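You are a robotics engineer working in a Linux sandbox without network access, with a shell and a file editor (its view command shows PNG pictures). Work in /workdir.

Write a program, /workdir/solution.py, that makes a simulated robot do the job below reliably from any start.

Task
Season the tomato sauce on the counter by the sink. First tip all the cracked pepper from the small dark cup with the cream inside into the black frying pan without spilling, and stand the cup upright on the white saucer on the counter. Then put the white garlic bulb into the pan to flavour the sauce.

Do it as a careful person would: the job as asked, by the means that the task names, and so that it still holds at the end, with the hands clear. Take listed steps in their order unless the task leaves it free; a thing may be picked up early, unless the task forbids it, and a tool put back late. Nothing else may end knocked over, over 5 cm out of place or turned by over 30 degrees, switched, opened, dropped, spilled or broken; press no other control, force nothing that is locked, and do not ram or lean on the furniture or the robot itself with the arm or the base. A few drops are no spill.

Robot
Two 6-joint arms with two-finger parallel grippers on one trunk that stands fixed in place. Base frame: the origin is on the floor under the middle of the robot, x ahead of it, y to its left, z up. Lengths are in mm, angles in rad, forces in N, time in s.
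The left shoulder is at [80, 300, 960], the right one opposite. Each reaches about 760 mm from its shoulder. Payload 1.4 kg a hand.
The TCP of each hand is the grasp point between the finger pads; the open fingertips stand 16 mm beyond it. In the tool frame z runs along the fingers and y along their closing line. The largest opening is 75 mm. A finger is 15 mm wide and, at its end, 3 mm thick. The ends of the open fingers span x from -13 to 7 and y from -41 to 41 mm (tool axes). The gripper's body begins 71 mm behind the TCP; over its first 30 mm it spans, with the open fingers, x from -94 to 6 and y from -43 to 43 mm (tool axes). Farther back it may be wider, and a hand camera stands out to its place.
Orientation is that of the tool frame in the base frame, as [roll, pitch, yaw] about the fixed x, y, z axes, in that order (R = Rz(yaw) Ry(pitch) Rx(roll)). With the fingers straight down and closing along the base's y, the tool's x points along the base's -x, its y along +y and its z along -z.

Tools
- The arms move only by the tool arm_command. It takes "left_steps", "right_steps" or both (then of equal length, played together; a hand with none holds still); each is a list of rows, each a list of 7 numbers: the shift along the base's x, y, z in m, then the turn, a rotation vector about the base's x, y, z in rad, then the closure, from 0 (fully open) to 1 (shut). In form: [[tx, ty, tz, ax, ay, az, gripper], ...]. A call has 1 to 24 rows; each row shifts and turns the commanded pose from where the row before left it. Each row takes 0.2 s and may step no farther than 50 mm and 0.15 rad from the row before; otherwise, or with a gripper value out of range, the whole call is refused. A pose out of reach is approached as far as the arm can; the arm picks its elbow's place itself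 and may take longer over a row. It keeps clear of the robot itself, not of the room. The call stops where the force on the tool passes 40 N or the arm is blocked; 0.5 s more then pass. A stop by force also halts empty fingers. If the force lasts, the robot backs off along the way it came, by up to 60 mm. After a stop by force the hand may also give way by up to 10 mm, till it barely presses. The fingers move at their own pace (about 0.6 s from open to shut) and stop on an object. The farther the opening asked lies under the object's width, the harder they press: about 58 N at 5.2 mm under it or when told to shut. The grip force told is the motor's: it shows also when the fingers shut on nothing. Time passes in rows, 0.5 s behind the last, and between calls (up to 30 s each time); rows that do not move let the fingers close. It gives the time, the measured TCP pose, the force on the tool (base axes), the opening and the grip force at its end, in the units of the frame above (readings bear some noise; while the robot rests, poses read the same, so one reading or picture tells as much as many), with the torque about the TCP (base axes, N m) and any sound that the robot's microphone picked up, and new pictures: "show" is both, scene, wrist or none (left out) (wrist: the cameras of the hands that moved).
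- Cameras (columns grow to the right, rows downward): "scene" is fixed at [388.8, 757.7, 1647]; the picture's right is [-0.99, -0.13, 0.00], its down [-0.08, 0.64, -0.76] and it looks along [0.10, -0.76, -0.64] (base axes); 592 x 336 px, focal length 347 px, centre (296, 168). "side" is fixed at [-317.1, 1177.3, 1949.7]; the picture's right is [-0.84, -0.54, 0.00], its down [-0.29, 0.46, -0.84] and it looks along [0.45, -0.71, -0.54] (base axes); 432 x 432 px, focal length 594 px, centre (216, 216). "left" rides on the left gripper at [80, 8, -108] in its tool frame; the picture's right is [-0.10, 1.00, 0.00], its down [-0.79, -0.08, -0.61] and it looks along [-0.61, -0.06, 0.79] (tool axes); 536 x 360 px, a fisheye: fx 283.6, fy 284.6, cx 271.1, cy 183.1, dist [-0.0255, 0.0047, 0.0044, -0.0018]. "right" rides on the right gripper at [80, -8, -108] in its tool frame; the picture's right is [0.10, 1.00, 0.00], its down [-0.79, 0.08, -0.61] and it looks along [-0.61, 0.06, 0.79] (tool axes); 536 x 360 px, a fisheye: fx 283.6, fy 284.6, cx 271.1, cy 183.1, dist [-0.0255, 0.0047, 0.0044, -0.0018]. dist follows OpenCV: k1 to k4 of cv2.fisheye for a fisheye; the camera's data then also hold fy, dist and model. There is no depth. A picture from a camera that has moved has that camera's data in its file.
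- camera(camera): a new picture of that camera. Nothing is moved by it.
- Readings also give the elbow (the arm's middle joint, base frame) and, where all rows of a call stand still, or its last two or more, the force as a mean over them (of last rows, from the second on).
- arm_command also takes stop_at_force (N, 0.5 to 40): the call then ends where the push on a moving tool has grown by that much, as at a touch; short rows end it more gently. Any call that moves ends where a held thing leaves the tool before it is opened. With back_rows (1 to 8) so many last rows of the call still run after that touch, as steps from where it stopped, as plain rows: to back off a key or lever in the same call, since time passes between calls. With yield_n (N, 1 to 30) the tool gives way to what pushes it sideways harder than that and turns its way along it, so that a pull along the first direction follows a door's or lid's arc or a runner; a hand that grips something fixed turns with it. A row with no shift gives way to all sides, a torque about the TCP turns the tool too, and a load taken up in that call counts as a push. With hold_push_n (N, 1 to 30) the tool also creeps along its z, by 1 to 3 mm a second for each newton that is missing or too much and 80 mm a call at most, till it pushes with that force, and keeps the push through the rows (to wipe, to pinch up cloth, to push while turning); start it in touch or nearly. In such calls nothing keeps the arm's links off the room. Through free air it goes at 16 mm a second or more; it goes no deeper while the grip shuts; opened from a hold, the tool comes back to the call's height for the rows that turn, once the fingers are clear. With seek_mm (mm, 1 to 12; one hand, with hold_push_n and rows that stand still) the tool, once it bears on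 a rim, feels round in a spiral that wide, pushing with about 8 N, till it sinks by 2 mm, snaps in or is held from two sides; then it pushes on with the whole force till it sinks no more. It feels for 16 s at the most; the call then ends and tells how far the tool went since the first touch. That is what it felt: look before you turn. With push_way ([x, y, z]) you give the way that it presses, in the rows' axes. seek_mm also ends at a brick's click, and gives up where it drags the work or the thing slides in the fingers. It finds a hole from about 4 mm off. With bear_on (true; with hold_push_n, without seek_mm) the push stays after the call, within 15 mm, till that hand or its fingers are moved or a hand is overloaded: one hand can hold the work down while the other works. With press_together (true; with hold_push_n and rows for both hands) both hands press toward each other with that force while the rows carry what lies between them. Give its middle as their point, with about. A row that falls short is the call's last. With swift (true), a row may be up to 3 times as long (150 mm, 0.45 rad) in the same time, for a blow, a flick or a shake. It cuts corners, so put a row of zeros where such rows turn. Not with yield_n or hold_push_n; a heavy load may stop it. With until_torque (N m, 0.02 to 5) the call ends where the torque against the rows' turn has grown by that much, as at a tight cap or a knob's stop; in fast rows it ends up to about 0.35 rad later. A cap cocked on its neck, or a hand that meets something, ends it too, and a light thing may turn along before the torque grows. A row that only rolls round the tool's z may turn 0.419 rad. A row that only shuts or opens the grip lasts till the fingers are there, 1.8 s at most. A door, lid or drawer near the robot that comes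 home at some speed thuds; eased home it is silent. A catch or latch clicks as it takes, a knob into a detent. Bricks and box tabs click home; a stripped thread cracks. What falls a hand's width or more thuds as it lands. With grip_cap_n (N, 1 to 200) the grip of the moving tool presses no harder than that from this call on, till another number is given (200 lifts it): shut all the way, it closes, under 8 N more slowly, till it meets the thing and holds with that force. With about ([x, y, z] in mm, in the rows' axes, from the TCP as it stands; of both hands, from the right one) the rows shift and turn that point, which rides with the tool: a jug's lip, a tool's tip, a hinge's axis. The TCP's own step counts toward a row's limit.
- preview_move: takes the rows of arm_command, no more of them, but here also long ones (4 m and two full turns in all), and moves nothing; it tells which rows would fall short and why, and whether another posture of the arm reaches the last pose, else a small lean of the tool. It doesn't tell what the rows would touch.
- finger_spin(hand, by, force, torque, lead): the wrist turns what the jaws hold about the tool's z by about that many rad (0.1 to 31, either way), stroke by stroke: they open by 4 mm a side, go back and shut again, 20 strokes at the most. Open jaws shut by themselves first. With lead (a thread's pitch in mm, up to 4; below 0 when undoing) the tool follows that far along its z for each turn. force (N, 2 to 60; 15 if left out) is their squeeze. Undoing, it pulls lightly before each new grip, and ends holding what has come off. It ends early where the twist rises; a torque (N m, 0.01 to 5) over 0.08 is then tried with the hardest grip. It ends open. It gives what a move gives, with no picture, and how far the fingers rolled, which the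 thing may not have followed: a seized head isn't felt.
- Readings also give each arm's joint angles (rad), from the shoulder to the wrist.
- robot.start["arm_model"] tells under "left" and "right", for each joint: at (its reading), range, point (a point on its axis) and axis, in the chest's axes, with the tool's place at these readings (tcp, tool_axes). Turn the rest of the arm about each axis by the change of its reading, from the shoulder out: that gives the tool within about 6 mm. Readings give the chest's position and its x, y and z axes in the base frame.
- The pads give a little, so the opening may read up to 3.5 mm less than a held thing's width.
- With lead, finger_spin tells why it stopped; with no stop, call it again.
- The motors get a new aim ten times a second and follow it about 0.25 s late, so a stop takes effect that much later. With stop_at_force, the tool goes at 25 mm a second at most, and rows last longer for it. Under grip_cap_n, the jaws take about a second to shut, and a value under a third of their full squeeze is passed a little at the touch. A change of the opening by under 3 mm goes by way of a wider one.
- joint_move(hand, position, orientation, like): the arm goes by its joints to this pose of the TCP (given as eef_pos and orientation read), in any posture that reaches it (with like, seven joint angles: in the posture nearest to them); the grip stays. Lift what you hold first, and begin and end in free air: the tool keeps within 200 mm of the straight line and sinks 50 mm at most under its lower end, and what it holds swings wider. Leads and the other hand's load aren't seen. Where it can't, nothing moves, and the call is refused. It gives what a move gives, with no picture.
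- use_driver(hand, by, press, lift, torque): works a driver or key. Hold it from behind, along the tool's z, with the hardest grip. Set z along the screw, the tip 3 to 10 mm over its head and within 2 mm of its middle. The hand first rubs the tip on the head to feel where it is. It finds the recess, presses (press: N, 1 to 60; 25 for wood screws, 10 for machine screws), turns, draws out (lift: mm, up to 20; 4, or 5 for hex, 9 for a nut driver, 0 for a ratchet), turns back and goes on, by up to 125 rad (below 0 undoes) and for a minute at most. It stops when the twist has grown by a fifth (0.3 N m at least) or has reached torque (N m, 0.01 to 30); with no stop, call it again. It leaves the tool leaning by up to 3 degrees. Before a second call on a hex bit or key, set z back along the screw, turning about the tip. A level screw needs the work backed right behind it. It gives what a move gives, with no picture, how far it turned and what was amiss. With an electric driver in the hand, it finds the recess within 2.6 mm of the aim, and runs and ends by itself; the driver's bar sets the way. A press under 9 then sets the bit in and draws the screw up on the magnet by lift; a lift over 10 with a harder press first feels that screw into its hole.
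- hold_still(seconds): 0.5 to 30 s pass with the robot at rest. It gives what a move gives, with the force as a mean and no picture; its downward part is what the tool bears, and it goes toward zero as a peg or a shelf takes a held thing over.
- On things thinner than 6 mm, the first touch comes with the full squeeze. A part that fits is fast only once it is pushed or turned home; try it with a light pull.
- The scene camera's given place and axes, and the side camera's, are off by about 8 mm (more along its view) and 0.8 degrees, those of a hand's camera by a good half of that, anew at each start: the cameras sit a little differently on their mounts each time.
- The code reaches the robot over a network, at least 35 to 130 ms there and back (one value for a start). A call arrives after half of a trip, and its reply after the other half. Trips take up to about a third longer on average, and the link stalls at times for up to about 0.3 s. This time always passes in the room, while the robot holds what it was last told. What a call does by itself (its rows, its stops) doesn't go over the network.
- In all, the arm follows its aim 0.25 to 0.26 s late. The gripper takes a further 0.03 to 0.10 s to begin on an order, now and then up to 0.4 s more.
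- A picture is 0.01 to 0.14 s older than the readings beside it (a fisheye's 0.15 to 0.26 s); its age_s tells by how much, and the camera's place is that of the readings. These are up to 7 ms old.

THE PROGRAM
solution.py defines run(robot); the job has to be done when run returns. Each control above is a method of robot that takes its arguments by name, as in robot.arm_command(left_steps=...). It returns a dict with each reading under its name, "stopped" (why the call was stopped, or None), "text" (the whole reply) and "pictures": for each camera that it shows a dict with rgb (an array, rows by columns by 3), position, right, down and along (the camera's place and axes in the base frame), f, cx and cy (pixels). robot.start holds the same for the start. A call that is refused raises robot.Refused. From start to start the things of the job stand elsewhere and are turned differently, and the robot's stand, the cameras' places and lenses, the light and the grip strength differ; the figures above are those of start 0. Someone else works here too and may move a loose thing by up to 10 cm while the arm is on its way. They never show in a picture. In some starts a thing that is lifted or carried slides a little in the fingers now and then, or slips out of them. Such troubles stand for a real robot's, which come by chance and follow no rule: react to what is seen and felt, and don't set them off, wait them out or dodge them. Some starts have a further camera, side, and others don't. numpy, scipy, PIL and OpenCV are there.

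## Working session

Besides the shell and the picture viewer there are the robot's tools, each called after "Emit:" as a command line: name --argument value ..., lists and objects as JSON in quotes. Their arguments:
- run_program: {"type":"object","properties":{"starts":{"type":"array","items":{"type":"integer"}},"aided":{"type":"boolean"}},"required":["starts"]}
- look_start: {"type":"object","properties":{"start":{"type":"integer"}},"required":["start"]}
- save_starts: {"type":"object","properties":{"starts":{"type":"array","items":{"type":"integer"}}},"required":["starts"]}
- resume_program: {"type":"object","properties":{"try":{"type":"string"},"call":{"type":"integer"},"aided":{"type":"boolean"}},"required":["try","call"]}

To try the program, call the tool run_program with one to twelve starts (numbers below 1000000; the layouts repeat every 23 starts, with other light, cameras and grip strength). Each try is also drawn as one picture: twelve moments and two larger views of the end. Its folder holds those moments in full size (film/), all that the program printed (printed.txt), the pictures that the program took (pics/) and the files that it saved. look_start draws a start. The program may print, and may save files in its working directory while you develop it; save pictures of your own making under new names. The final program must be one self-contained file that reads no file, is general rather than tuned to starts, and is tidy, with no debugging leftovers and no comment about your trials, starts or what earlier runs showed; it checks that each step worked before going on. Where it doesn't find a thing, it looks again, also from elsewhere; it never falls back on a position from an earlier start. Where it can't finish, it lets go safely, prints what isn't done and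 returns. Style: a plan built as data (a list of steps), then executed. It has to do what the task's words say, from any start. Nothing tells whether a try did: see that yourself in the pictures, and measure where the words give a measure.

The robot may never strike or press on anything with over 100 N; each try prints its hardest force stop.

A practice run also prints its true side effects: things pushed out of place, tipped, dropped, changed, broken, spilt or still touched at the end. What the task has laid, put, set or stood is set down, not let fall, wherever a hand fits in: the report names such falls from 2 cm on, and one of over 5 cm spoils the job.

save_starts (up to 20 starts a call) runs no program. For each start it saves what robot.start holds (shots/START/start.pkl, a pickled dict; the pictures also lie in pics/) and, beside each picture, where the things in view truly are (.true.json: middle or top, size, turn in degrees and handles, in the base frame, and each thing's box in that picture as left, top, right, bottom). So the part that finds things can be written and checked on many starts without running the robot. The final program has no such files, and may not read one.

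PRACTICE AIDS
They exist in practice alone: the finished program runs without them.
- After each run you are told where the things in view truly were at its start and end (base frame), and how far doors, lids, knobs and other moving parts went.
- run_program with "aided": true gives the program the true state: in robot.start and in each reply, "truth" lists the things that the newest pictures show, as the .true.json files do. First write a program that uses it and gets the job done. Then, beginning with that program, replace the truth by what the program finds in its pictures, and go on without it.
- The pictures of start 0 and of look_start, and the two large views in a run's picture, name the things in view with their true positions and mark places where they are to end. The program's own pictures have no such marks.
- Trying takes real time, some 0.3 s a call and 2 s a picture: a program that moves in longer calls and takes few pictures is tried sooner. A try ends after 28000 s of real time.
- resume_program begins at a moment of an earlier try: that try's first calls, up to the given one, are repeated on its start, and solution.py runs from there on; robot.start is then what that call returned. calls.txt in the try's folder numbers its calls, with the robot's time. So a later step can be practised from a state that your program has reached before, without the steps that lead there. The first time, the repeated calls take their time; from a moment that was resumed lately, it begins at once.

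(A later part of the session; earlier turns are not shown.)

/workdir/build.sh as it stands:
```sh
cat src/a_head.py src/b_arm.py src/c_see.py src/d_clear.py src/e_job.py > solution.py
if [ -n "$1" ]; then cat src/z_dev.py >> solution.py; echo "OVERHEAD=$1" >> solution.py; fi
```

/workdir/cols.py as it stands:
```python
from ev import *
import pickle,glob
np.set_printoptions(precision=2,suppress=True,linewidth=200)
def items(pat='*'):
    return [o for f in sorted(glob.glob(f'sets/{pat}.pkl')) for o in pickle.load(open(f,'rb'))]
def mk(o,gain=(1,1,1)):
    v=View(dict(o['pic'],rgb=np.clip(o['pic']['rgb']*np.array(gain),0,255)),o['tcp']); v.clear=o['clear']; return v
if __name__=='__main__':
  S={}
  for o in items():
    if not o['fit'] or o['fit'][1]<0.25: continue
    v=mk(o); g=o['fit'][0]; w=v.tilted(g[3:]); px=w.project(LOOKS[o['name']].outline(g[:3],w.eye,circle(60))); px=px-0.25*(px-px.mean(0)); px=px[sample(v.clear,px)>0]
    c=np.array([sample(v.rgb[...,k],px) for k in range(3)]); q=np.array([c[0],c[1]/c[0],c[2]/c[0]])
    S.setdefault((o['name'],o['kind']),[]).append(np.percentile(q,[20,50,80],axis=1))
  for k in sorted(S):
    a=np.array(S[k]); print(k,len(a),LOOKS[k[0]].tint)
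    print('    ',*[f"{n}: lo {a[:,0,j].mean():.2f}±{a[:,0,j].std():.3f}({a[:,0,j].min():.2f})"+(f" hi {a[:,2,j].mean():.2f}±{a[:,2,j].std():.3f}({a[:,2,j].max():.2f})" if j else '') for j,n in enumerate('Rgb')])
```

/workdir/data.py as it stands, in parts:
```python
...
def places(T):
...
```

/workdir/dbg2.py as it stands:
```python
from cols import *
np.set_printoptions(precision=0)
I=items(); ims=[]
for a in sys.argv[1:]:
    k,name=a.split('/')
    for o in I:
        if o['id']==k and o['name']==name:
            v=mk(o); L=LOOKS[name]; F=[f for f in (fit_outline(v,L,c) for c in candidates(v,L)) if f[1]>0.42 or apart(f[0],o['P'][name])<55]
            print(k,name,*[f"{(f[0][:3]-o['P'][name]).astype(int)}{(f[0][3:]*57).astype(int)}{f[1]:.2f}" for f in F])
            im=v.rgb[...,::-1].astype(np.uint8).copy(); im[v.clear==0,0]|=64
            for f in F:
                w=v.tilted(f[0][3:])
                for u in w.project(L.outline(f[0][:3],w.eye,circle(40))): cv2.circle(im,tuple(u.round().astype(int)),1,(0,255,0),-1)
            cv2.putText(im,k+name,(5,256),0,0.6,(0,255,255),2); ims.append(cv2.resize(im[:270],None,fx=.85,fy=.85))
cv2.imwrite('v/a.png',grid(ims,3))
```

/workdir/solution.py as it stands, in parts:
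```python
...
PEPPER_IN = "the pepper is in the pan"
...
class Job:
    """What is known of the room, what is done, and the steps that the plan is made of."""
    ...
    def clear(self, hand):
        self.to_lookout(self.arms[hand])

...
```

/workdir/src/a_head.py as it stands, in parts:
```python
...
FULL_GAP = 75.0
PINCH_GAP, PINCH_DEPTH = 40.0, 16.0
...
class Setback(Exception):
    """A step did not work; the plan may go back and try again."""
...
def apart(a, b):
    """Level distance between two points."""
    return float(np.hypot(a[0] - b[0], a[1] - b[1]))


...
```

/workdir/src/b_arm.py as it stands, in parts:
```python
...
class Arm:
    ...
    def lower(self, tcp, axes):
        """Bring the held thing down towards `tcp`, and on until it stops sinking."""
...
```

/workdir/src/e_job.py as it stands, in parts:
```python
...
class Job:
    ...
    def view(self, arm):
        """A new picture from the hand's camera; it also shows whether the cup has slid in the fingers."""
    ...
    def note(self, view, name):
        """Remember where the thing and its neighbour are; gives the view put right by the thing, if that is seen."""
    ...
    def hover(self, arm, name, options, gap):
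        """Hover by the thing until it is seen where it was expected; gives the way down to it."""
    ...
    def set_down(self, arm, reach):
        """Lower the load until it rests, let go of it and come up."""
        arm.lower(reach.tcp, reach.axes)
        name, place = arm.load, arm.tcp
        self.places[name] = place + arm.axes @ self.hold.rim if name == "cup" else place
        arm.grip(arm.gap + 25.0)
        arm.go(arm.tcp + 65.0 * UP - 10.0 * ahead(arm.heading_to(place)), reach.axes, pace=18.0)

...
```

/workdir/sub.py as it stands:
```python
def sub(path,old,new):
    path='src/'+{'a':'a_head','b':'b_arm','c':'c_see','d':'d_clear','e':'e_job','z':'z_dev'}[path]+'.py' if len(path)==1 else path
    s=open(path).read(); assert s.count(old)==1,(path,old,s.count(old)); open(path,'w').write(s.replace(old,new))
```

Emit:
run_program --starts '[2300,2302,2304,2303,2306,2315]' --aided true

```text
start 2300: the program ran to its end; ended at 166 s after 117 calls; force stops 0; side effects: none; picture: runs/019_start2300/film.png
truly, at the start (base frame, mm): pepper cup middle [636.0, 183.0, 895.0], turned 168.0 degrees; frying pan middle [655.0, -170.0, 928.0], turned -35.0 degrees; saucer middle [460.0, 248.0, 882.0], turned -94.0 degrees; garlic bulb middle [535.0, -310.0, 896.0], turned -90.0 degrees; dishwasher start button middle [412.0, -330.0, 751.0], slid to -0.0 (shut 0.0, open 2.0); dishwasher program dial middle [403.0, -50.0, 757.0], turned to 0.0 degrees (shut 0.0, open 240.0); dishwasher power button middle [412.0, 10.0, 751.0], slid to -0.0 (shut 0.0, open 2.0); sponge middle [750.0, 280.0, 886.0]
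truly, at the end (base frame, mm): pepper cup middle [435.0, 302.0, 915.0], turned 170.0 degrees; frying pan middle [655.0, -170.0, 928.0], turned -35.0 degrees; saucer middle [460.0, 248.0, 882.0], turned -95.0 degrees; garlic bulb middle [535.0, -310.0, 896.0], turned -90.0 degrees; dishwasher start button middle [412.0, -330.0, 751.0], slid to -0.0 (shut 0.0, open 2.0); dishwasher program dial middle [403.0, -50.0, 757.0], turned to 0.0 degrees (shut 0.0, open 240.0); dishwasher power button middle [412.0, 10.0, 751.0], slid to -0.0 (shut 0.0, open 2.0)
truly, parts that move: dishwasher start button slides from 0 (shut) to 2 (open) mm: -0 at the start, -0 to -0 on the way, -0 at the end; dishwasher program dial turns from 0 (shut) to 240 (open) degrees: 0 at the start, 0 to 0 on the way, 0 at the end; dishwasher power button slides from 0 (shut) to 2 (open) mm: -0 at the start, -0 to -0 on the way, -0 at the end; lower oven mode dial turns from 0 (shut) to 270 (open) degrees: 0 at the start, 0 to 0 on the way, 0 at the end; dish soap pump slides from 0 (shut) to 13 (open) mm: -0 at the start, -0 to -0 on the way, -0 at the end
(off cup [ 0. 22.] )
(pour)
(off saucer [ 0. 45.] )
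Could not check the cup: the cup stands off the saucer's middle.
Could not pick up the cup: the cup is not seen where it was expected.
Could not pick up the cup: the cup is not seen where it was expected.
Could not pick up the cup: the cup is not seen where it was expected.
Could not pick up the cup: the cup is not seen where it was expected.
Could not pick up the cup: the cup is not seen where it was expected.
Could not pick up the cup: the left hand cannot reach there.
Could not pick up the cup: the left hand cannot reach there.
Done: the pepper is in the pan.
NOT done: the cup stands on the saucer.
NOT done: the garlic is in the pan.

start 2302: the program ran to its end; ended at 116 s after 77 calls; force stops 0; side effects: none; picture: runs/019_start2302/film.png
truly, at the start (base frame, mm): pepper cup middle [597.0, 177.0, 895.0], turned 101.0 degrees; frying pan middle [627.0, -170.0, 928.0], turned -35.0 degrees; saucer middle [447.0, 170.0, 882.0], turned -90.0 degrees; garlic bulb middle [507.0, -310.0, 896.0], turned -90.0 degrees; dishwasher start button middle [412.0, -330.0, 751.0], slid to -0.0 (shut 0.0, open 2.0); dishwasher program dial middle [403.0, -50.0, 757.0], turned to 0.0 degrees (shut 0.0, open 240.0); dishwasher power button middle [412.0, 10.0, 751.0], slid to -0.0 (shut 0.0, open 2.0); sponge middle [750.0, 280.0, 886.0]
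truly, at the end (base frame, mm): pepper cup middle [419.0, 166.0, 909.0], turned 118.0 degrees; frying pan middle [627.0, -170.0, 928.0], turned -35.0 degrees; saucer middle [447.0, 170.0, 882.0], turned -90.0 degrees; garlic bulb middle [494.0, -116.0, 908.0], turned -53.0 degrees; dishwasher start button middle [412.0, -330.0, 751.0], slid to -0.0 (shut 0.0, open 2.0); dishwasher program dial middle [403.0, -50.0, 757.0], turned to 0.0 degrees (shut 0.0, open 240.0); dishwasher power button middle [412.0, 10.0, 751.0], slid to -0.0 (shut 0.0, open 2.0); lower oven mode dial middle [384.0, -629.0, 989.0], turned to 0.0 degrees (shut 0.0, open 270.0)
truly, parts that move: dishwasher start button slides from 0 (shut) to 2 (open) mm: -0 at the start, -0 to -0 on the way, -0 at the end; dishwasher program dial turns from 0 (shut) to 240 (open) degrees: 0 at the start, 0 to 0 on the way, 0 at the end; dishwasher power button slides from 0 (shut) to 2 (open) mm: -0 at the start, -0 to -0 on the way, -0 at the end; lower oven mode dial turns from 0 (shut) to 270 (open) degrees: 0 at the start, 0 to 0 on the way, 0 at the end; dish soap pump slides from 0 (shut) to 13 (open) mm: -0 at the start, -0 to -0 on the way, -0 at the end; dishwasher door turns from 0 (shut) to 88 (open) degrees: -0 at the start, -0 to -0 on the way, -0 at the end
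(off cup [  0. -20.] )
(pour)
(off saucer [-40.   0.] )
(off garlic [ 0. 22.] )
Could not pick up the garlic: the fingers missed the garlic.
Could not pick up the garlic: the garlic slipped out of the fingers.
Done: the pepper is in the pan.
Done: the cup stands on the saucer.
Done: the garlic is in the pan.

start 2304: the program ran to its end; ended at 207 s after 128 calls; force stops 0; side effects: none; picture: runs/019_start2304/film.png
truly, at the start (base frame, mm): pepper cup middle [724.0, 221.0, 895.0], turned 179.0 degrees; frying pan middle [713.0, -120.0, 928.0], turned -35.0 degrees; saucer middle [481.0, 289.0, 882.0], turned -110.0 degrees; garlic bulb middle [593.0, -260.0, 896.0], turned -90.0 degrees; dishwasher start button middle [362.0, -280.0, 751.0], slid to -0.0 (shut 0.0, open 2.0); dishwasher power button middle [362.0, 60.0, 751.0], slid to -0.0 (shut 0.0, open 2.0); lower oven mode dial middle [334.0, -579.0, 989.0], turned to 0.0 degrees (shut 0.0, open 270.0); dishwasher program dial middle [353.0, 0.0, 757.0], turned to 0.0 degrees (shut 0.0, open 240.0); sponge middle [700.0, 330.0, 886.0]
truly, at the end (base frame, mm): pepper cup middle [490.0, 277.0, 909.0], turned -170.0 degrees; frying pan middle [713.0, -120.0, 928.0], turned -35.0 degrees; saucer middle [484.0, 283.0, 882.0], turned -104.0 degrees; garlic bulb middle [571.0, -71.0, 908.0], turned 38.0 degrees; dishwasher start button middle [362.0, -280.0, 751.0], slid to -0.0 (shut 0.0, open 2.0); lower oven mode dial middle [334.0, -579.0, 989.0], turned to 0.0 degrees (shut 0.0, open 270.0); dishwasher power button middle [362.0, 60.0, 751.0], slid to -0.0 (shut 0.0, open 2.0); dishwasher program dial middle [353.0, 0.0, 757.0], turned to 0.0 degrees (shut 0.0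, open 240.0); sponge middle [700.0, 330.0, 886.0]
truly, parts that move: dishwasher start button slides from 0 (shut) to 2 (open) mm: -0 at the start, -0 to -0 on the way, -0 at the end; dishwasher power button slides from 0 (shut) to 2 (open) mm: -0 at the start, -0 to -0 on the way, -0 at the end; lower oven mode dial turns from 0 (shut) to 270 (open) degrees: 0 at the start, 0 to 0 on the way, 0 at the end; dishwasher program dial turns from 0 (shut) to 240 (open) degrees: 0 at the start, 0 to 0 on the way, 0 at the end; dish soap pump slides from 0 (shut) to 13 (open) mm: -0 at the start, -0 to -0 on the way, -0 at the end
(off cup [-35.   0.] )
Could not pick up the cup: the fingers do not get down to the cup.
(pour)
(off saucer [ 35. -30.] )
Could not check the cup: the cup stands off the saucer's middle.
Could not check the cup: some pepper is left in the cup.
(pour)
(off garlic [-20. -15.] )
Could not pick up the garlic: the fingers missed the garlic.
Could not pick up the garlic: the garlic slipped out of the fingers.
Done: the pepper is in the pan.
Done: the cup stands on the saucer.
Done: the garlic is in the pan.

start 2303: the program ran to its end; ended at 233 s after 138 calls; force stops 0; side effects: none; picture: runs/019_start2303/film.png
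truly, at the start (base frame, mm): pepper cup middle [610.0, 175.0, 895.0], turned -90.0 degrees; frying pan middle [640.0, -115.0, 928.0], turned -35.0 degrees; saucer middle [460.0, 225.0, 882.0], turned -90.0 degrees; garlic bulb middle [525.0, -264.0, 896.0], turned -90.0 degrees; dishwasher start button middle [362.0, -330.0, 751.0], slid to -0.0 (shut 0.0, open 2.0); dishwasher program dial middle [353.0, -50.0, 757.0], turned to 0.0 degrees (shut 0.0, open 240.0); dishwasher power button middle [362.0, 10.0, 751.0], slid to -0.0 (shut 0.0, open 2.0); sponge middle [700.0, 280.0, 886.0]
truly, at the end (base frame, mm): pepper cup middle [447.0, 281.0, 915.0], turned -94.0 degrees; frying pan middle [640.0, -115.0, 928.0], turned -35.0 degrees; saucer middle [456.0, 224.0, 882.0], turned -96.0 degrees; garlic bulb middle [525.0, -264.0, 896.0], turned -90.0 degrees; dishwasher start button middle [362.0, -330.0, 751.0], slid to -0.0 (shut 0.0, open 2.0); dishwasher program dial middle [353.0, -50.0, 757.0], turned to 0.0 degrees (shut 0.0, open 240.0); dishwasher power button middle [362.0, 10.0, 751.0], slid to -0.0 (shut 0.0, open 2.0); sponge middle [700.0, 280.0, 886.0]; lower oven mode dial middle [334.0, -629.0, 989.0], turned to 0.0 degrees (shut 0.0, open 270.0)
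truly, parts that move: dishwasher start button slides from 0 (shut) to 2 (open) mm: -0 at the start, -0 to -0 on the way, -0 at the end; dishwasher program dial turns from 0 (shut) to 240 (open) degrees: 0 at the start, 0 to 0 on the way, 0 at the end; dishwasher power button slides from 0 (shut) to 2 (open) mm: -0 at the start, -0 to -0 on the way, -0 at the end; dish soap pump slides from 0 (shut) to 13 (open) mm: -0 at the start, -0 to -0 on the way, -0 at the end; tap lever turns from 0 (shut) to 40 (open) degrees: 0 at the start, 0 to 0 on the way, 0 at the end; mixer tap spout turns from 0 (shut) to 60 (open) degrees: 0 at the start, 0 to 0 on the way, 0 at the end; lower oven mode dial turns from 0 (shut) to 270 (open) degrees: 0 at the start, 0 to 0 on the way, 0 at the end
(off cup [  0. -40.] )
Could not pick up the cup: the fingers missed the cup.
(pour)
(off saucer [ 0. 65.] )
Could not check the cup: the cup stands off the saucer's middle.
Could not pick up the cup: the cup is not seen where it was expected.
Could not pick up the cup: the cup is not seen where it was expected.
Could not pick up the cup: the cup is not seen twice in one place.
Could not pick up the cup: the cup is not seen where it was expected.
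Could not pick up the cup: the cup is not seen where it was expected.
Could not pick up the cup: the cup is not seen where it was expected.
Done: the pepper is in the pan.
NOT done: the cup stands on the saucer.
NOT done: the garlic is in the pan.

start 2306: the program ran to its end; ended at 204 s after 137 calls; force stops 0; side effects: none; picture: runs/019_start2306/film.png
truly, at the start (base frame, mm): pepper cup middle [648.0, 233.0, 895.0], turned -87.0 degrees; frying pan middle [679.0, -120.0, 928.0], turned -35.0 degrees; saucer middle [456.0, 344.0, 882.0], turned 172.0 degrees; garlic bulb middle [559.0, -260.0, 896.0], turned -90.0 degrees; dishwasher start button middle [362.0, -280.0, 751.0], slid to -0.0 (shut 0.0, open 2.0); dishwasher power button middle [362.0, 60.0, 751.0], slid to -0.0 (shut 0.0, open 2.0); lower oven mode dial middle [334.0, -579.0, 989.0], turned to 0.0 degrees (shut 0.0, open 270.0); dishwasher program dial middle [353.0, 0.0, 757.0], turned to 0.0 degrees (shut 0.0, open 240.0); sponge middle [700.0, 330.0, 886.0]
truly, at the end (base frame, mm): pepper cup middle [457.0, 338.0, 909.0], turned -97.0 degrees; frying pan middle [679.0, -120.0, 928.0], turned -35.0 degrees; saucer middle [456.0, 344.0, 882.0], turned 172.0 degrees; garlic bulb middle [543.0, -71.0, 909.0], turned -57.0 degrees; dishwasher start button middle [362.0, -280.0, 751.0], slid to -0.0 (shut 0.0, open 2.0); lower oven mode dial middle [334.0, -579.0, 989.0], turned to 0.0 degrees (shut 0.0, open 270.0); dishwasher program dial middle [353.0, 0.0, 757.0], turned to 0.0 degrees (shut 0.0, open 240.0); dishwasher power button middle [362.0, 60.0, 751.0], slid to -0.0 (shut 0.0, open 2.0); sponge middle [709.0, 326.0, 886.0]
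truly, parts that move: dishwasher start button slides from 0 (shut) to 2 (open) mm: -0 at the start, -0 to -0 on the way, -0 at the end; dishwasher power button slides from 0 (shut) to 2 (open) mm: -0 at the start, -0 to -0 on the way, -0 at the end; lower oven mode dial turns from 0 (shut) to 270 (open) degrees: 0 at the start, 0 to 0 on the way, 0 at the end; dishwasher program dial turns from 0 (shut) to 240 (open) degrees: 0 at the start, 0 to 0 on the way, 0 at the end; dish soap pump slides from 0 (shut) to 13 (open) mm: -0 at the start, -0 to -0 on the way, -0 at the end
(off cup [25. 30.] )
Could not pick up the cup: the fingers missed the cup.
(pour)
(off saucer [20. 35.] )
Could not check the cup: the cup stands off the saucer's middle.
Could not check the cup: some pepper is left in the cup.
(pour)
(off garlic [-45.  10.] )
Could not pick up the garlic: the fingers missed the garlic.
Could not pick up the garlic: the garlic slipped out of the fingers.
Done: the pepper is in the pan.
Done: the cup stands on the saucer.
Done: the garlic is in the pan.

start 2315: the program ran to its end; ended at 201 s after 144 calls; force stops 0; side effects: none; picture: runs/019_start2315/film.png
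truly, at the start (base frame, mm): pepper cup middle [560.0, 235.0, 895.0], turned 61.0 degrees; frying pan middle [585.0, -120.0, 928.0], turned -35.0 degrees; saucer middle [405.0, 220.0, 882.0], turned -90.0 degrees; garlic bulb middle [465.0, -260.0, 896.0], turned -90.0 degrees; dishwasher start button middle [362.0, -280.0, 751.0], slid to -0.0 (shut 0.0, open 2.0); lower oven mode dial middle [334.0, -579.0, 989.0], turned to 0.0 degrees (shut 0.0, open 270.0); dishwasher program dial middle [353.0, 0.0, 757.0], turned to 0.0 degrees (shut 0.0, open 240.0); dishwasher power button middle [362.0, 60.0, 751.0], slid to -0.0 (shut 0.0, open 2.0); sponge middle [700.0, 330.0, 886.0]
truly, at the end (base frame, mm): pepper cup middle [393.0, 230.0, 909.0], turned 75.0 degrees; frying pan middle [585.0, -120.0, 928.0], turned -35.0 degrees; saucer middle [404.0, 221.0, 882.0], turned -87.0 degrees; garlic bulb middle [450.0, -71.0, 908.0], turned -62.0 degrees; dishwasher start button middle [362.0, -280.0, 751.0], slid to -0.0 (shut 0.0, open 2.0); dishwasher power button middle [362.0, 60.0, 751.0], slid to -0.0 (shut 0.0, open 2.0); lower oven mode dial middle [334.0, -579.0, 989.0], turned to 0.0 degrees (shut 0.0, open 270.0); dishwasher program dial middle [353.0, 0.0, 757.0], turned to 0.0 degrees (shut 0.0, open 240.0); sponge middle [700.0, 330.0, 886.0]
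truly, parts that move: dishwasher start button slides from 0 (shut) to 2 (open) mm: -0 at the start, -0 to -0 on the way, -0 at the end; lower oven mode dial turns from 0 (shut) to 270 (open) degrees: 0 at the start, 0 to 0 on the way, 0 at the end; dishwasher program dial turns from 0 (shut) to 240 (open) degrees: 0 at the start, 0 to 0 on the way, 0 at the end; dishwasher power button slides from 0 (shut) to 2 (open) mm: -0 at the start, -0 to -0 on the way, -0 at the end; dish soap pump slides from 0 (shut) to 13 (open) mm: -0 at the start, -0 to -0 on the way, -0 at the end; dishwasher door turns from 0 (shut) to 88 (open) degrees: -0 at the start, -0 to -0 on the way, -0 at the end
(off cup [ 30. -10.] )
Could not pick up the cup: the fingers do not get down to the cup.
(pour)
(off saucer [-10. -55.] )
Could not check the cup: the cup stands off the saucer's middle.
Could not pick up the cup: the cup is not seen where it was expected.
Could not pick up the cup: the cup is not seen where it was expected.
Could not pick up the cup: the cup is not seen where it was expected.
Could not pick up the cup: the cup is not seen where it was expected.
(off garlic [-14.   0.] )
Could not pick up the garlic: the garlic slipped out of the fingers.
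Done: the pepper is in the pan.
Done: the cup stands on the saucer.
Done: the garlic is in the pan.
```

```bash
cd /workdir && python - <<'E'
from sub import sub
sub('e','''    def set_down(self, arm, reach):
        """Lower the load until it rests, let go of it and come up."""
        arm.lower(reach.tcp, reach.axes)
        name, place''','''    def set_down(self, arm, onto, options, gap):
        """Lower the load until it rests, and let go unless what it should rest on is now seen elsewhere."""
        reach = self.hover(arm, onto, options, gap)
        expected = self.places[onto]
        arm.lower(reach.tcp, reach.axes)
        if self.note(self.view(arm), onto) and apart(self.places[onto], expected) > 25.0:
            raise Setback(f"the {onto} has been moved")
        self.let_go(arm, reach)

    def let_go(self, arm, reach):
        name, place''')
sub('e','''self.set_down(arm, self.hover(arm, "saucer", partial(cup_stands, self.hold), PINCH_GAP))''','''self.set_down(arm, "saucer", partial(cup_stands, self.hold), PINCH_GAP)''')
sub('e','''self.set_down(self.right, self.hover(self.right, "pan", garlic_rests, FULL_GAP))''','''self.set_down(self.right, "pan", garlic_rests, FULL_GAP)''')
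sub('e','''            self.set_down(arm, reach)
''','''            arm.lower(reach.tcp, reach.axes)
            self.let_go(arm, reach)
''')
E
python mkset.py 019; python - <<'E'
from cols import *
import os
a=[o['id']+'/cup' for o in items('019') if o['kind'].startswith('pick_cup') and (not o['fit'] or o['fit'][1]<0.6)]
print(a); os.system('python dbg2.py '+' '.join(a[::3][:6]))
E
```

```text
019 266
19_2300:57 cup
19_2300:84 cup [  54 -259  -13][-7 -3]0.75 [  44 -194   -4][-8 -4]0.81 [  71 -162   -4][-7 -5]0.76
19_2300:102 cup [108 -22 -26][-7 -4]0.53 [114 -43 -25][-5 -7]0.49 [ 14 -13   1][-3  0]0.35
19_2303:74 cup [143 -25 -32][-6 -3]0.57 [ 67 -82 -35][-7  0]0.50 [ 55 -38 -22][-8  0]0.53 [-15  13  -3][-1  0]0.28
19_2303:90 cup [ 5 -8 -3][-2 -2]0.50 [  5  13 -14][-1  0]0.38
19_2303:106 cup [ 87 -40 -26][-7 -1]0.50 [ 73 -46 -29][-6  0]0.46 [147 -13 -29][-4 -5]0.49 [ 51 -34 -10][-9 -2]0.62 [14 10 -8][-1  0]0.13 [ -5 -10 -13][0 0]0.26
['19_2300:57/cup', '19_2300:69/cup', '19_2300:81/cup', '19_2300:84/cup', '19_2300:87/cup', '19_2300:95/cup', '19_2300:102/cup', '19_2303:65/cup', '19_2303:71/cup', '19_2303:74/cup', '19_2303:84/cup', '19_2303:87/cup', '19_2303:90/cup', '19_2303:97/cup', '19_2303:100/cup', '19_2303:106/cup', '19_2303:113/cup', '19_2303:122/cup', '19_2303:125/cup', '19_2303:132/cup', '19_2303:135/cup', '19_2315:47/cup', '19_2315:57/cup', '19_2315:65/cup', '19_2315:73/cup', '19_2315:81/cup']
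```

View /workdir/v/a.png

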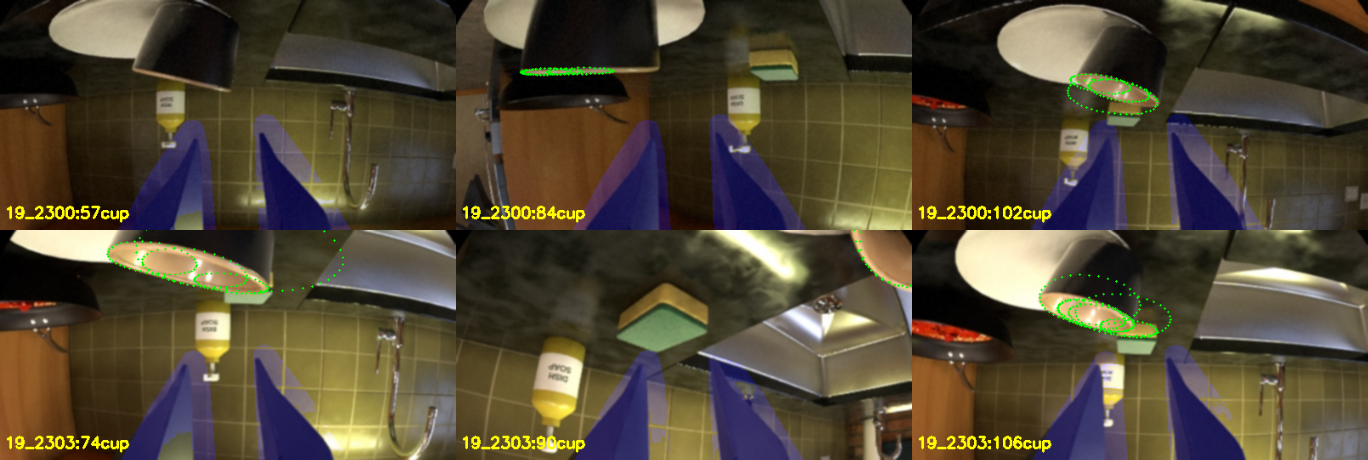

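```bash
cd /workdir && cat > src/x_fault2.py <<'E'

def _nopour(job): job.done.add(PEPPER_IN)
PLAN=[s._replace(action=_nopour) if s.name.startswith('tip') else s for s in PLAN]
_ST={}
def pepper_share(v,r): return 0.0
_hover=Job.hover
_OFF=dict(saucer=[(0,45),(0,100),(60,0),(0,65),(95,0),(-10,-55)],pan=[(-40,0),(0,60),(0,-90),(60,0),(-75,0),(-60,60)])
def _h(job,arm,name,options,gap):
    r=_hover(job,arm,name,options,gap)
    if name in _OFF and name not in _ST:
        _ST[name]=1; d=np.r_[_OFF[name][_ST['k']],0.]; print('(off',name,d[:2],')'); r=r._replace(tcp=r.tcp+d); job.places[name]=job.places[name]+d
    return r
Job.hover=_h
_run2=run
def run(robot):
    x=[t for t in robot.start['truth'] if t['name']=='pepper cup'][0]['centre'][0]
    _ST.clear(); _ST['k']=int(np.argmin([abs(x-c) for c in (636,597,724,610,648,560)])); _run2(robot)
E
sh build.sh; python fake.py "range(0,23,12)"; sh build.sh 0 && cat src/x_fault2.py >> solution.py
```

```text
0 w-410 |646,215 s-3 l41 c21 $2 |463,281 s-5 l41 c7 $0 |534,-308 s-69 l22 c14 $9 |513,-116 s0 l23 c28 $0 288 44 16 1.3
12 w-460 |683,126 s14 l47 c25 $3 |453,260 s-5 l47 c7 $0 |518,-385 s17 l42 c6 $7 |496,-186 s0 l26 c23 $3 273 44 16 1.3
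```

Emit:
run_program --starts '[2323,2325,2327,2326,2329,2338]' --aided true

```text
start 2323: the program ran to its end; ended at 108 s after 83 calls; force stops 0; side effects: none; picture: runs/020_start2323/film.png
truly, at the start (base frame, mm): pepper cup middle [636.0, 183.0, 895.0], turned 168.0 degrees; frying pan middle [655.0, -170.0, 928.0], turned -35.0 degrees; saucer middle [460.0, 248.0, 882.0], turned -94.0 degrees; garlic bulb middle [535.0, -310.0, 896.0], turned -90.0 degrees; dishwasher start button middle [412.0, -330.0, 751.0], slid to -0.0 (shut 0.0, open 2.0); dishwasher program dial middle [403.0, -50.0, 757.0], turned to 0.0 degrees (shut 0.0, open 240.0); dishwasher power button middle [412.0, 10.0, 751.0], slid to -0.0 (shut 0.0, open 2.0); lower oven mode dial middle [384.0, -629.0, 989.0], turned to 0.0 degrees (shut 0.0, open 270.0); sponge middle [750.0, 280.0, 886.0]
truly, at the end (base frame, mm): pepper cup middle [462.0, 249.0, 909.0], turned 177.0 degrees; frying pan middle [655.0, -170.0, 928.0], turned -35.0 degrees; saucer middle [460.0, 248.0, 882.0], turned -94.0 degrees; garlic bulb middle [505.0, -111.0, 907.0], turned 14.0 degrees; dishwasher start button middle [412.0, -330.0, 751.0], slid to -0.0 (shut 0.0, open 2.0); dishwasher program dial middle [403.0, -50.0, 757.0], turned to 0.0 degrees (shut 0.0, open 240.0); dishwasher power button middle [412.0, 10.0, 751.0], slid to -0.0 (shut 0.0, open 2.0)
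truly, parts that move: dishwasher start button slides from 0 (shut) to 2 (open) mm: -0 at the start, -0 to -0 on the way, -0 at the end; dishwasher program dial turns from 0 (shut) to 240 (open) degrees: 0 at the start, 0 to 0 on the way, 0 at the end; dishwasher power button slides from 0 (shut) to 2 (open) mm: -0 at the start, -0 to -0 on the way, -0 at the end; lower oven mode dial turns from 0 (shut) to 270 (open) degrees: 0 at the start, 0 to 0 on the way, 0 at the end; dish soap pump slides from 0 (shut) to 13 (open) mm: -0 at the start, -0 to -0 on the way, -0 at the end; dishwasher door turns from 0 (shut) to 88 (open) degrees: -0 at the start, -0 to -0 on the way, -0 at the end
(off saucer [ 0. 45.] )
Could not stand the cup on the saucer: the saucer has been moved.
(off pan [-40.   0.] )
Could not put the garlic into the pan: the pan has been moved.
Done: the pepper is in the pan.
Done: the cup stands on the saucer.
Done: the garlic is in the pan.

start 2325: the program ran to its end; ended at 106 s after 81 calls; force stops 0; side effects: none; picture: runs/020_start2325/film.png
truly, at the start (base frame, mm): pepper cup middle [597.0, 177.0, 895.0], turned 101.0 degrees; frying pan middle [627.0, -170.0, 928.0], turned -35.0 degrees; saucer middle [447.0, 170.0, 882.0], turned -90.0 degrees; garlic bulb middle [507.0, -310.0, 896.0], turned -90.0 degrees; dishwasher start button middle [412.0, -330.0, 751.0], slid to -0.0 (shut 0.0, open 2.0); dishwasher program dial middle [403.0, -50.0, 757.0], turned to 0.0 degrees (shut 0.0, open 240.0); dishwasher power button middle [412.0, 10.0, 751.0], slid to -0.0 (shut 0.0, open 2.0); lower oven mode dial middle [384.0, -629.0, 989.0], turned to 0.0 degrees (shut 0.0, open 270.0); sponge middle [750.0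, 280.0, 886.0]
truly, at the end (base frame, mm): pepper cup middle [449.0, 168.0, 909.0], turned 105.0 degrees; frying pan middle [627.0, -170.0, 928.0], turned -35.0 degrees; saucer middle [447.0, 170.0, 882.0], turned -90.0 degrees; garlic bulb middle [498.0, -117.0, 909.0], turned 11.0 degrees; dishwasher start button middle [412.0, -330.0, 751.0], slid to -0.0 (shut 0.0, open 2.0); dishwasher program dial middle [403.0, -50.0, 757.0], turned to 0.0 degrees (shut 0.0, open 240.0); dishwasher power button middle [412.0, 10.0, 751.0], slid to -0.0 (shut 0.0, open 2.0); lower oven mode dial middle [384.0, -629.0, 989.0], turned to 0.0 degrees (shut 0.0, open 270.0)
truly, parts that move: dishwasher start button slides from 0 (shut) to 2 (open) mm: -0 at the start, -0 to -0 on the way, -0 at the end; dishwasher program dial turns from 0 (shut) to 240 (open) degrees: 0 at the start, 0 to 0 on the way, 0 at the end; dishwasher power button slides from 0 (shut) to 2 (open) mm: -0 at the start, -0 to -0 on the way, -0 at the end; lower oven mode dial turns from 0 (shut) to 270 (open) degrees: 0 at the start, 0 to 0 on the way, 0 at the end; dish soap pump slides from 0 (shut) to 13 (open) mm: -0 at the start, -0 to -0 on the way, -0 at the end; dishwasher door turns from 0 (shut) to 88 (open) degrees: -0 at the start, -0 to -0 on the way, -0 at the end
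(off saucer [  0. 100.] )
Could not stand the cup on the saucer: the saucer has been moved.
(off pan [ 0. 60.] )
Could not put the garlic into the pan: the pan has been moved.
Done: the pepper is in the pan.
Done: the cup stands on the saucer.
Done: the garlic is in the pan.

start 2327: the program ran to its end; ended at 101 s after 78 calls; force stops 0; side effects: none; picture: runs/020_start2327/film.png
truly, at the start (base frame, mm): pepper cup middle [724.0, 221.0, 895.0], turned 179.0 degrees; frying pan middle [713.0, -120.0, 928.0], turned -35.0 degrees; saucer middle [481.0, 289.0, 882.0], turned -110.0 degrees; garlic bulb middle [593.0, -260.0, 896.0], turned -90.0 degrees; dishwasher start button middle [362.0, -280.0, 751.0], slid to -0.0 (shut 0.0, open 2.0); dishwasher power button middle [362.0, 60.0, 751.0], slid to -0.0 (shut 0.0, open 2.0); dishwasher program dial middle [353.0, 0.0, 757.0], turned to 0.0 degrees (shut 0.0, open 240.0); sponge middle [700.0, 330.0, 886.0]
truly, at the end (base frame, mm): pepper cup middle [480.0, 290.0, 909.0], turned 162.0 degrees; frying pan middle [713.0, -120.0, 928.0], turned -35.0 degrees; saucer middle [481.0, 291.0, 882.0], turned -113.0 degrees; garlic bulb middle [562.0, -77.0, 907.0], turned 17.0 degrees; dishwasher start button middle [362.0, -280.0, 751.0], slid to -0.0 (shut 0.0, open 2.0); dishwasher power button middle [362.0, 60.0, 751.0], slid to -0.0 (shut 0.0, open 2.0); dishwasher program dial middle [353.0, 0.0, 757.0], turned to 0.0 degrees (shut 0.0, open 240.0); sponge middle [700.0, 330.0, 886.0]
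truly, parts that move: dishwasher start button slides from 0 (shut) to 2 (open) mm: -0 at the start, -0 to -0 on the way, -0 at the end; dishwasher power button slides from 0 (shut) to 2 (open) mm: -0 at the start, -0 to -0 on the way, -0 at the end; dishwasher program dial turns from 0 (shut) to 240 (open) degrees: 0 at the start, 0 to 0 on the way, 0 at the end; dish soap pump slides from 0 (shut) to 13 (open) mm: -0 at the start, -0 to -0 on the way, -0 at the end
(off saucer [60.  0.] )
Could not stand the cup on the saucer: the saucer has been moved.
(off pan [  0. -90.] )
Could not put the garlic into the pan: the pan has been moved.
Done: the pepper is in the pan.
Done: the cup stands on the saucer.
Done: the garlic is in the pan.

start 2326: the program ran to its end; ended at 198 s after 118 calls; force stops 0; side effects: none; picture: runs/020_start2326/film.png
truly, at the start (base frame, mm): pepper cup middle [610.0, 175.0, 895.0], turned -90.0 degrees; frying pan middle [640.0, -115.0, 928.0], turned -35.0 degrees; saucer middle [460.0, 225.0, 882.0], turned -90.0 degrees; garlic bulb middle [525.0, -264.0, 896.0], turned -90.0 degrees; dishwasher start button middle [362.0, -330.0, 751.0], slid to -0.0 (shut 0.0, open 2.0); dishwasher program dial middle [353.0, -50.0, 757.0], turned to 0.0 degrees (shut 0.0, open 240.0); dishwasher power button middle [362.0, 10.0, 751.0], slid to -0.0 (shut 0.0, open 2.0); lower oven mode dial middle [334.0, -629.0, 989.0], turned to 0.0 degrees (shut 0.0, open 270.0); sponge middle [700.0, 280.0, 886.0]
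truly, at the end (base frame, mm): pepper cup middle [442.0, 283.0, 916.0], turned -113.0 degrees; frying pan middle [640.0, -115.0, 928.0], turned -35.0 degrees; saucer middle [460.0, 225.0, 882.0], turned -90.0 degrees; garlic bulb middle [525.0, -264.0, 896.0], turned -90.0 degrees; dishwasher start button middle [362.0, -330.0, 751.0], slid to -0.0 (shut 0.0, open 2.0); dishwasher program dial middle [353.0, -50.0, 757.0], turned to 0.0 degrees (shut 0.0, open 240.0); dishwasher power button middle [362.0, 10.0, 751.0], slid to -0.0 (shut 0.0, open 2.0); sponge middle [700.0, 280.0, 886.0]; lower oven mode dial middle [334.0, -629.0, 989.0], turned to 0.0 degrees (shut 0.0, open 270.0)
truly, parts that move: dishwasher start button slides from 0 (shut) to 2 (open) mm: -0 at the start, -0 to -0 on the way, -0 at the end; dishwasher program dial turns from 0 (shut) to 240 (open) degrees: 0 at the start, 0 to 0 on the way, 0 at the end; dishwasher power button slides from 0 (shut) to 2 (open) mm: -0 at the start, -0 to -0 on the way, -0 at the end; lower oven mode dial turns from 0 (shut) to 270 (open) degrees: 0 at the start, 0 to 0 on the way, 0 at the end; dish soap pump slides from 0 (shut) to 13 (open) mm: -0 at the start, -0 to -0 on the way, -0 at the end; tap lever turns from 0 (shut) to 40 (open) degrees: 0 at the start, 0 to 0 on the way, 0 at the end; mixer tap spout turns from 0 (shut) to 60 (open) degrees: 0 at the start, 0 to 0 on the way, 0 at the end
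(off saucer [ 0. 65.] )
Could not check the cup: the cup stands off the saucer's middle.
Could not pick up the cup: the cup is not seen where it was expected.
Could not pick up the cup: the cup is not seen where it was expected.
Could not pick up the cup: the cup is not seen where it was expected.
Could not pick up the cup: the cup is not seen where it was expected.
Could not pick up the cup: the cup is not seen where it was expected.
Could not pick up the cup: the cup is not seen where it was expected.
Could not pick up the cup: the cup is not seen where it was expected.
Done: the pepper is in the pan.
NOT done: the cup stands on the saucer.
NOT done: the garlic is in the pan.

start 2329: the program ran to its end; ended at 132 s after 94 calls; force stops 0; side effects: none; picture: runs/020_start2329/film.png
truly, at the start (base frame, mm): pepper cup middle [648.0, 233.0, 895.0], turned -87.0 degrees; frying pan middle [679.0, -120.0, 928.0], turned -35.0 degrees; saucer middle [456.0, 344.0, 882.0], turned 172.0 degrees; garlic bulb middle [559.0, -260.0, 896.0], turned -90.0 degrees; dishwasher start button middle [362.0, -280.0, 751.0], slid to -0.0 (shut 0.0, open 2.0); dishwasher power button middle [362.0, 60.0, 751.0], slid to -0.0 (shut 0.0, open 2.0); dishwasher program dial middle [353.0, 0.0, 757.0], turned to 0.0 degrees (shut 0.0, open 240.0); sponge middle [700.0, 330.0, 886.0]
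truly, at the end (base frame, mm): pepper cup middle [453.0, 346.0, 909.0], turned -99.0 degrees; frying pan middle [679.0, -120.0, 928.0], turned -35.0 degrees; saucer middle [456.0, 344.0, 882.0], turned 172.0 degrees; garlic bulb middle [546.0, -74.0, 909.0], turned 6.0 degrees; dishwasher start button middle [362.0, -280.0, 751.0], slid to -0.0 (shut 0.0, open 2.0); lower oven mode dial middle [334.0, -579.0, 989.0], turned to 0.0 degrees (shut 0.0, open 270.0); dishwasher power button middle [362.0, 60.0, 751.0], slid to -0.0 (shut 0.0, open 2.0); dishwasher program dial middle [353.0, 0.0, 757.0], turned to 0.0 degrees (shut 0.0, open 240.0); sponge middle [700.0, 330.0, 886.0]
truly, parts that move: dishwasher start button slides from 0 (shut) to 2 (open) mm: -0 at the start, -0 to -0 on the way, -0 at the end; dishwasher power button slides from 0 (shut) to 2 (open) mm: -0 at the start, -0 to -0 on the way, -0 at the end; dishwasher program dial turns from 0 (shut) to 240 (open) degrees: 0 at the start, 0 to 0 on the way, 0 at the end; lower oven mode dial turns from 0 (shut) to 270 (open) degrees: 0 at the start, 0 to 0 on the way, 0 at the end; dish soap pump slides from 0 (shut) to 13 (open) mm: -0 at the start, -0 to -0 on the way, -0 at the end
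Could not pick up the cup: the cup slid down to the fingertips.
(off saucer [95.  0.] )
Could not stand the cup on the saucer: the saucer has been moved.
(off pan [-75.   0.] )
Could not put the garlic into the pan: the pan has been moved.
Done: the pepper is in the pan.
Done: the cup stands on the saucer.
Done: the garlic is in the pan.

start 2338: the program ran to its end; ended at 110 s after 88 calls; force stops 0; side effects: none; picture: runs/020_start2338/film.png
truly, at the start (base frame, mm): pepper cup middle [560.0, 235.0, 895.0], turned 61.0 degrees; frying pan middle [585.0, -120.0, 928.0], turned -35.0 degrees; saucer middle [405.0, 220.0, 882.0], turned -90.0 degrees; garlic bulb middle [465.0, -260.0, 896.0], turned -90.0 degrees; dishwasher start button middle [362.0, -280.0, 751.0], slid to -0.0 (shut 0.0, open 2.0); dishwasher program dial middle [353.0, 0.0, 757.0], turned to 0.0 degrees (shut 0.0, open 240.0); dishwasher power button middle [362.0, 60.0, 751.0], slid to -0.0 (shut 0.0, open 2.0); sponge middle [700.0, 330.0, 886.0]
truly, at the end (base frame, mm): pepper cup middle [405.0, 223.0, 909.0], turned 58.0 degrees; frying pan middle [585.0, -120.0, 928.0], turned -35.0 degrees; saucer middle [409.0, 218.0, 882.0], turned -95.0 degrees; garlic bulb middle [446.0, -77.0, 908.0], turned 30.0 degrees; dishwasher start button middle [362.0, -280.0, 751.0], slid to -0.0 (shut 0.0, open 2.0); dishwasher power button middle [362.0, 60.0, 751.0], slid to -0.0 (shut 0.0, open 2.0); dishwasher program dial middle [353.0, 0.0, 757.0], turned to 0.0 degrees (shut 0.0, open 240.0); sponge middle [700.0, 330.0, 886.0]
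truly, parts that move: dishwasher start button slides from 0 (shut) to 2 (open) mm: -0 at the start, -0 to -0 on the way, -0 at the end; dishwasher program dial turns from 0 (shut) to 240 (open) degrees: 0 at the start, 0 to 0 on the way, 0 at the end; dishwasher power button slides from 0 (shut) to 2 (open) mm: -0 at the start, -0 to -0 on the way, -0 at the end; lower oven mode dial turns from 0 (shut) to 270 (open) degrees: 0 at the start, 0 to 0 on the way, 0 at the end; dish soap pump slides from 0 (shut) to 13 (open) mm: -0 at the start, -0 to -0 on the way, -0 at the end; dishwasher door turns from 0 (shut) to 88 (open) degrees: -0 at the start, -0 to -0 on the way, -0 at the end
(off saucer [-10. -55.] )
Could not stand the cup on the saucer: the saucer has been moved.
(off pan [-60.  60.] )
Could not put the garlic into the pan: the pan has been moved.
Done: the pepper is in the pan.
Done: the cup stands on the saucer.
Done: the garlic is in the pan.
```

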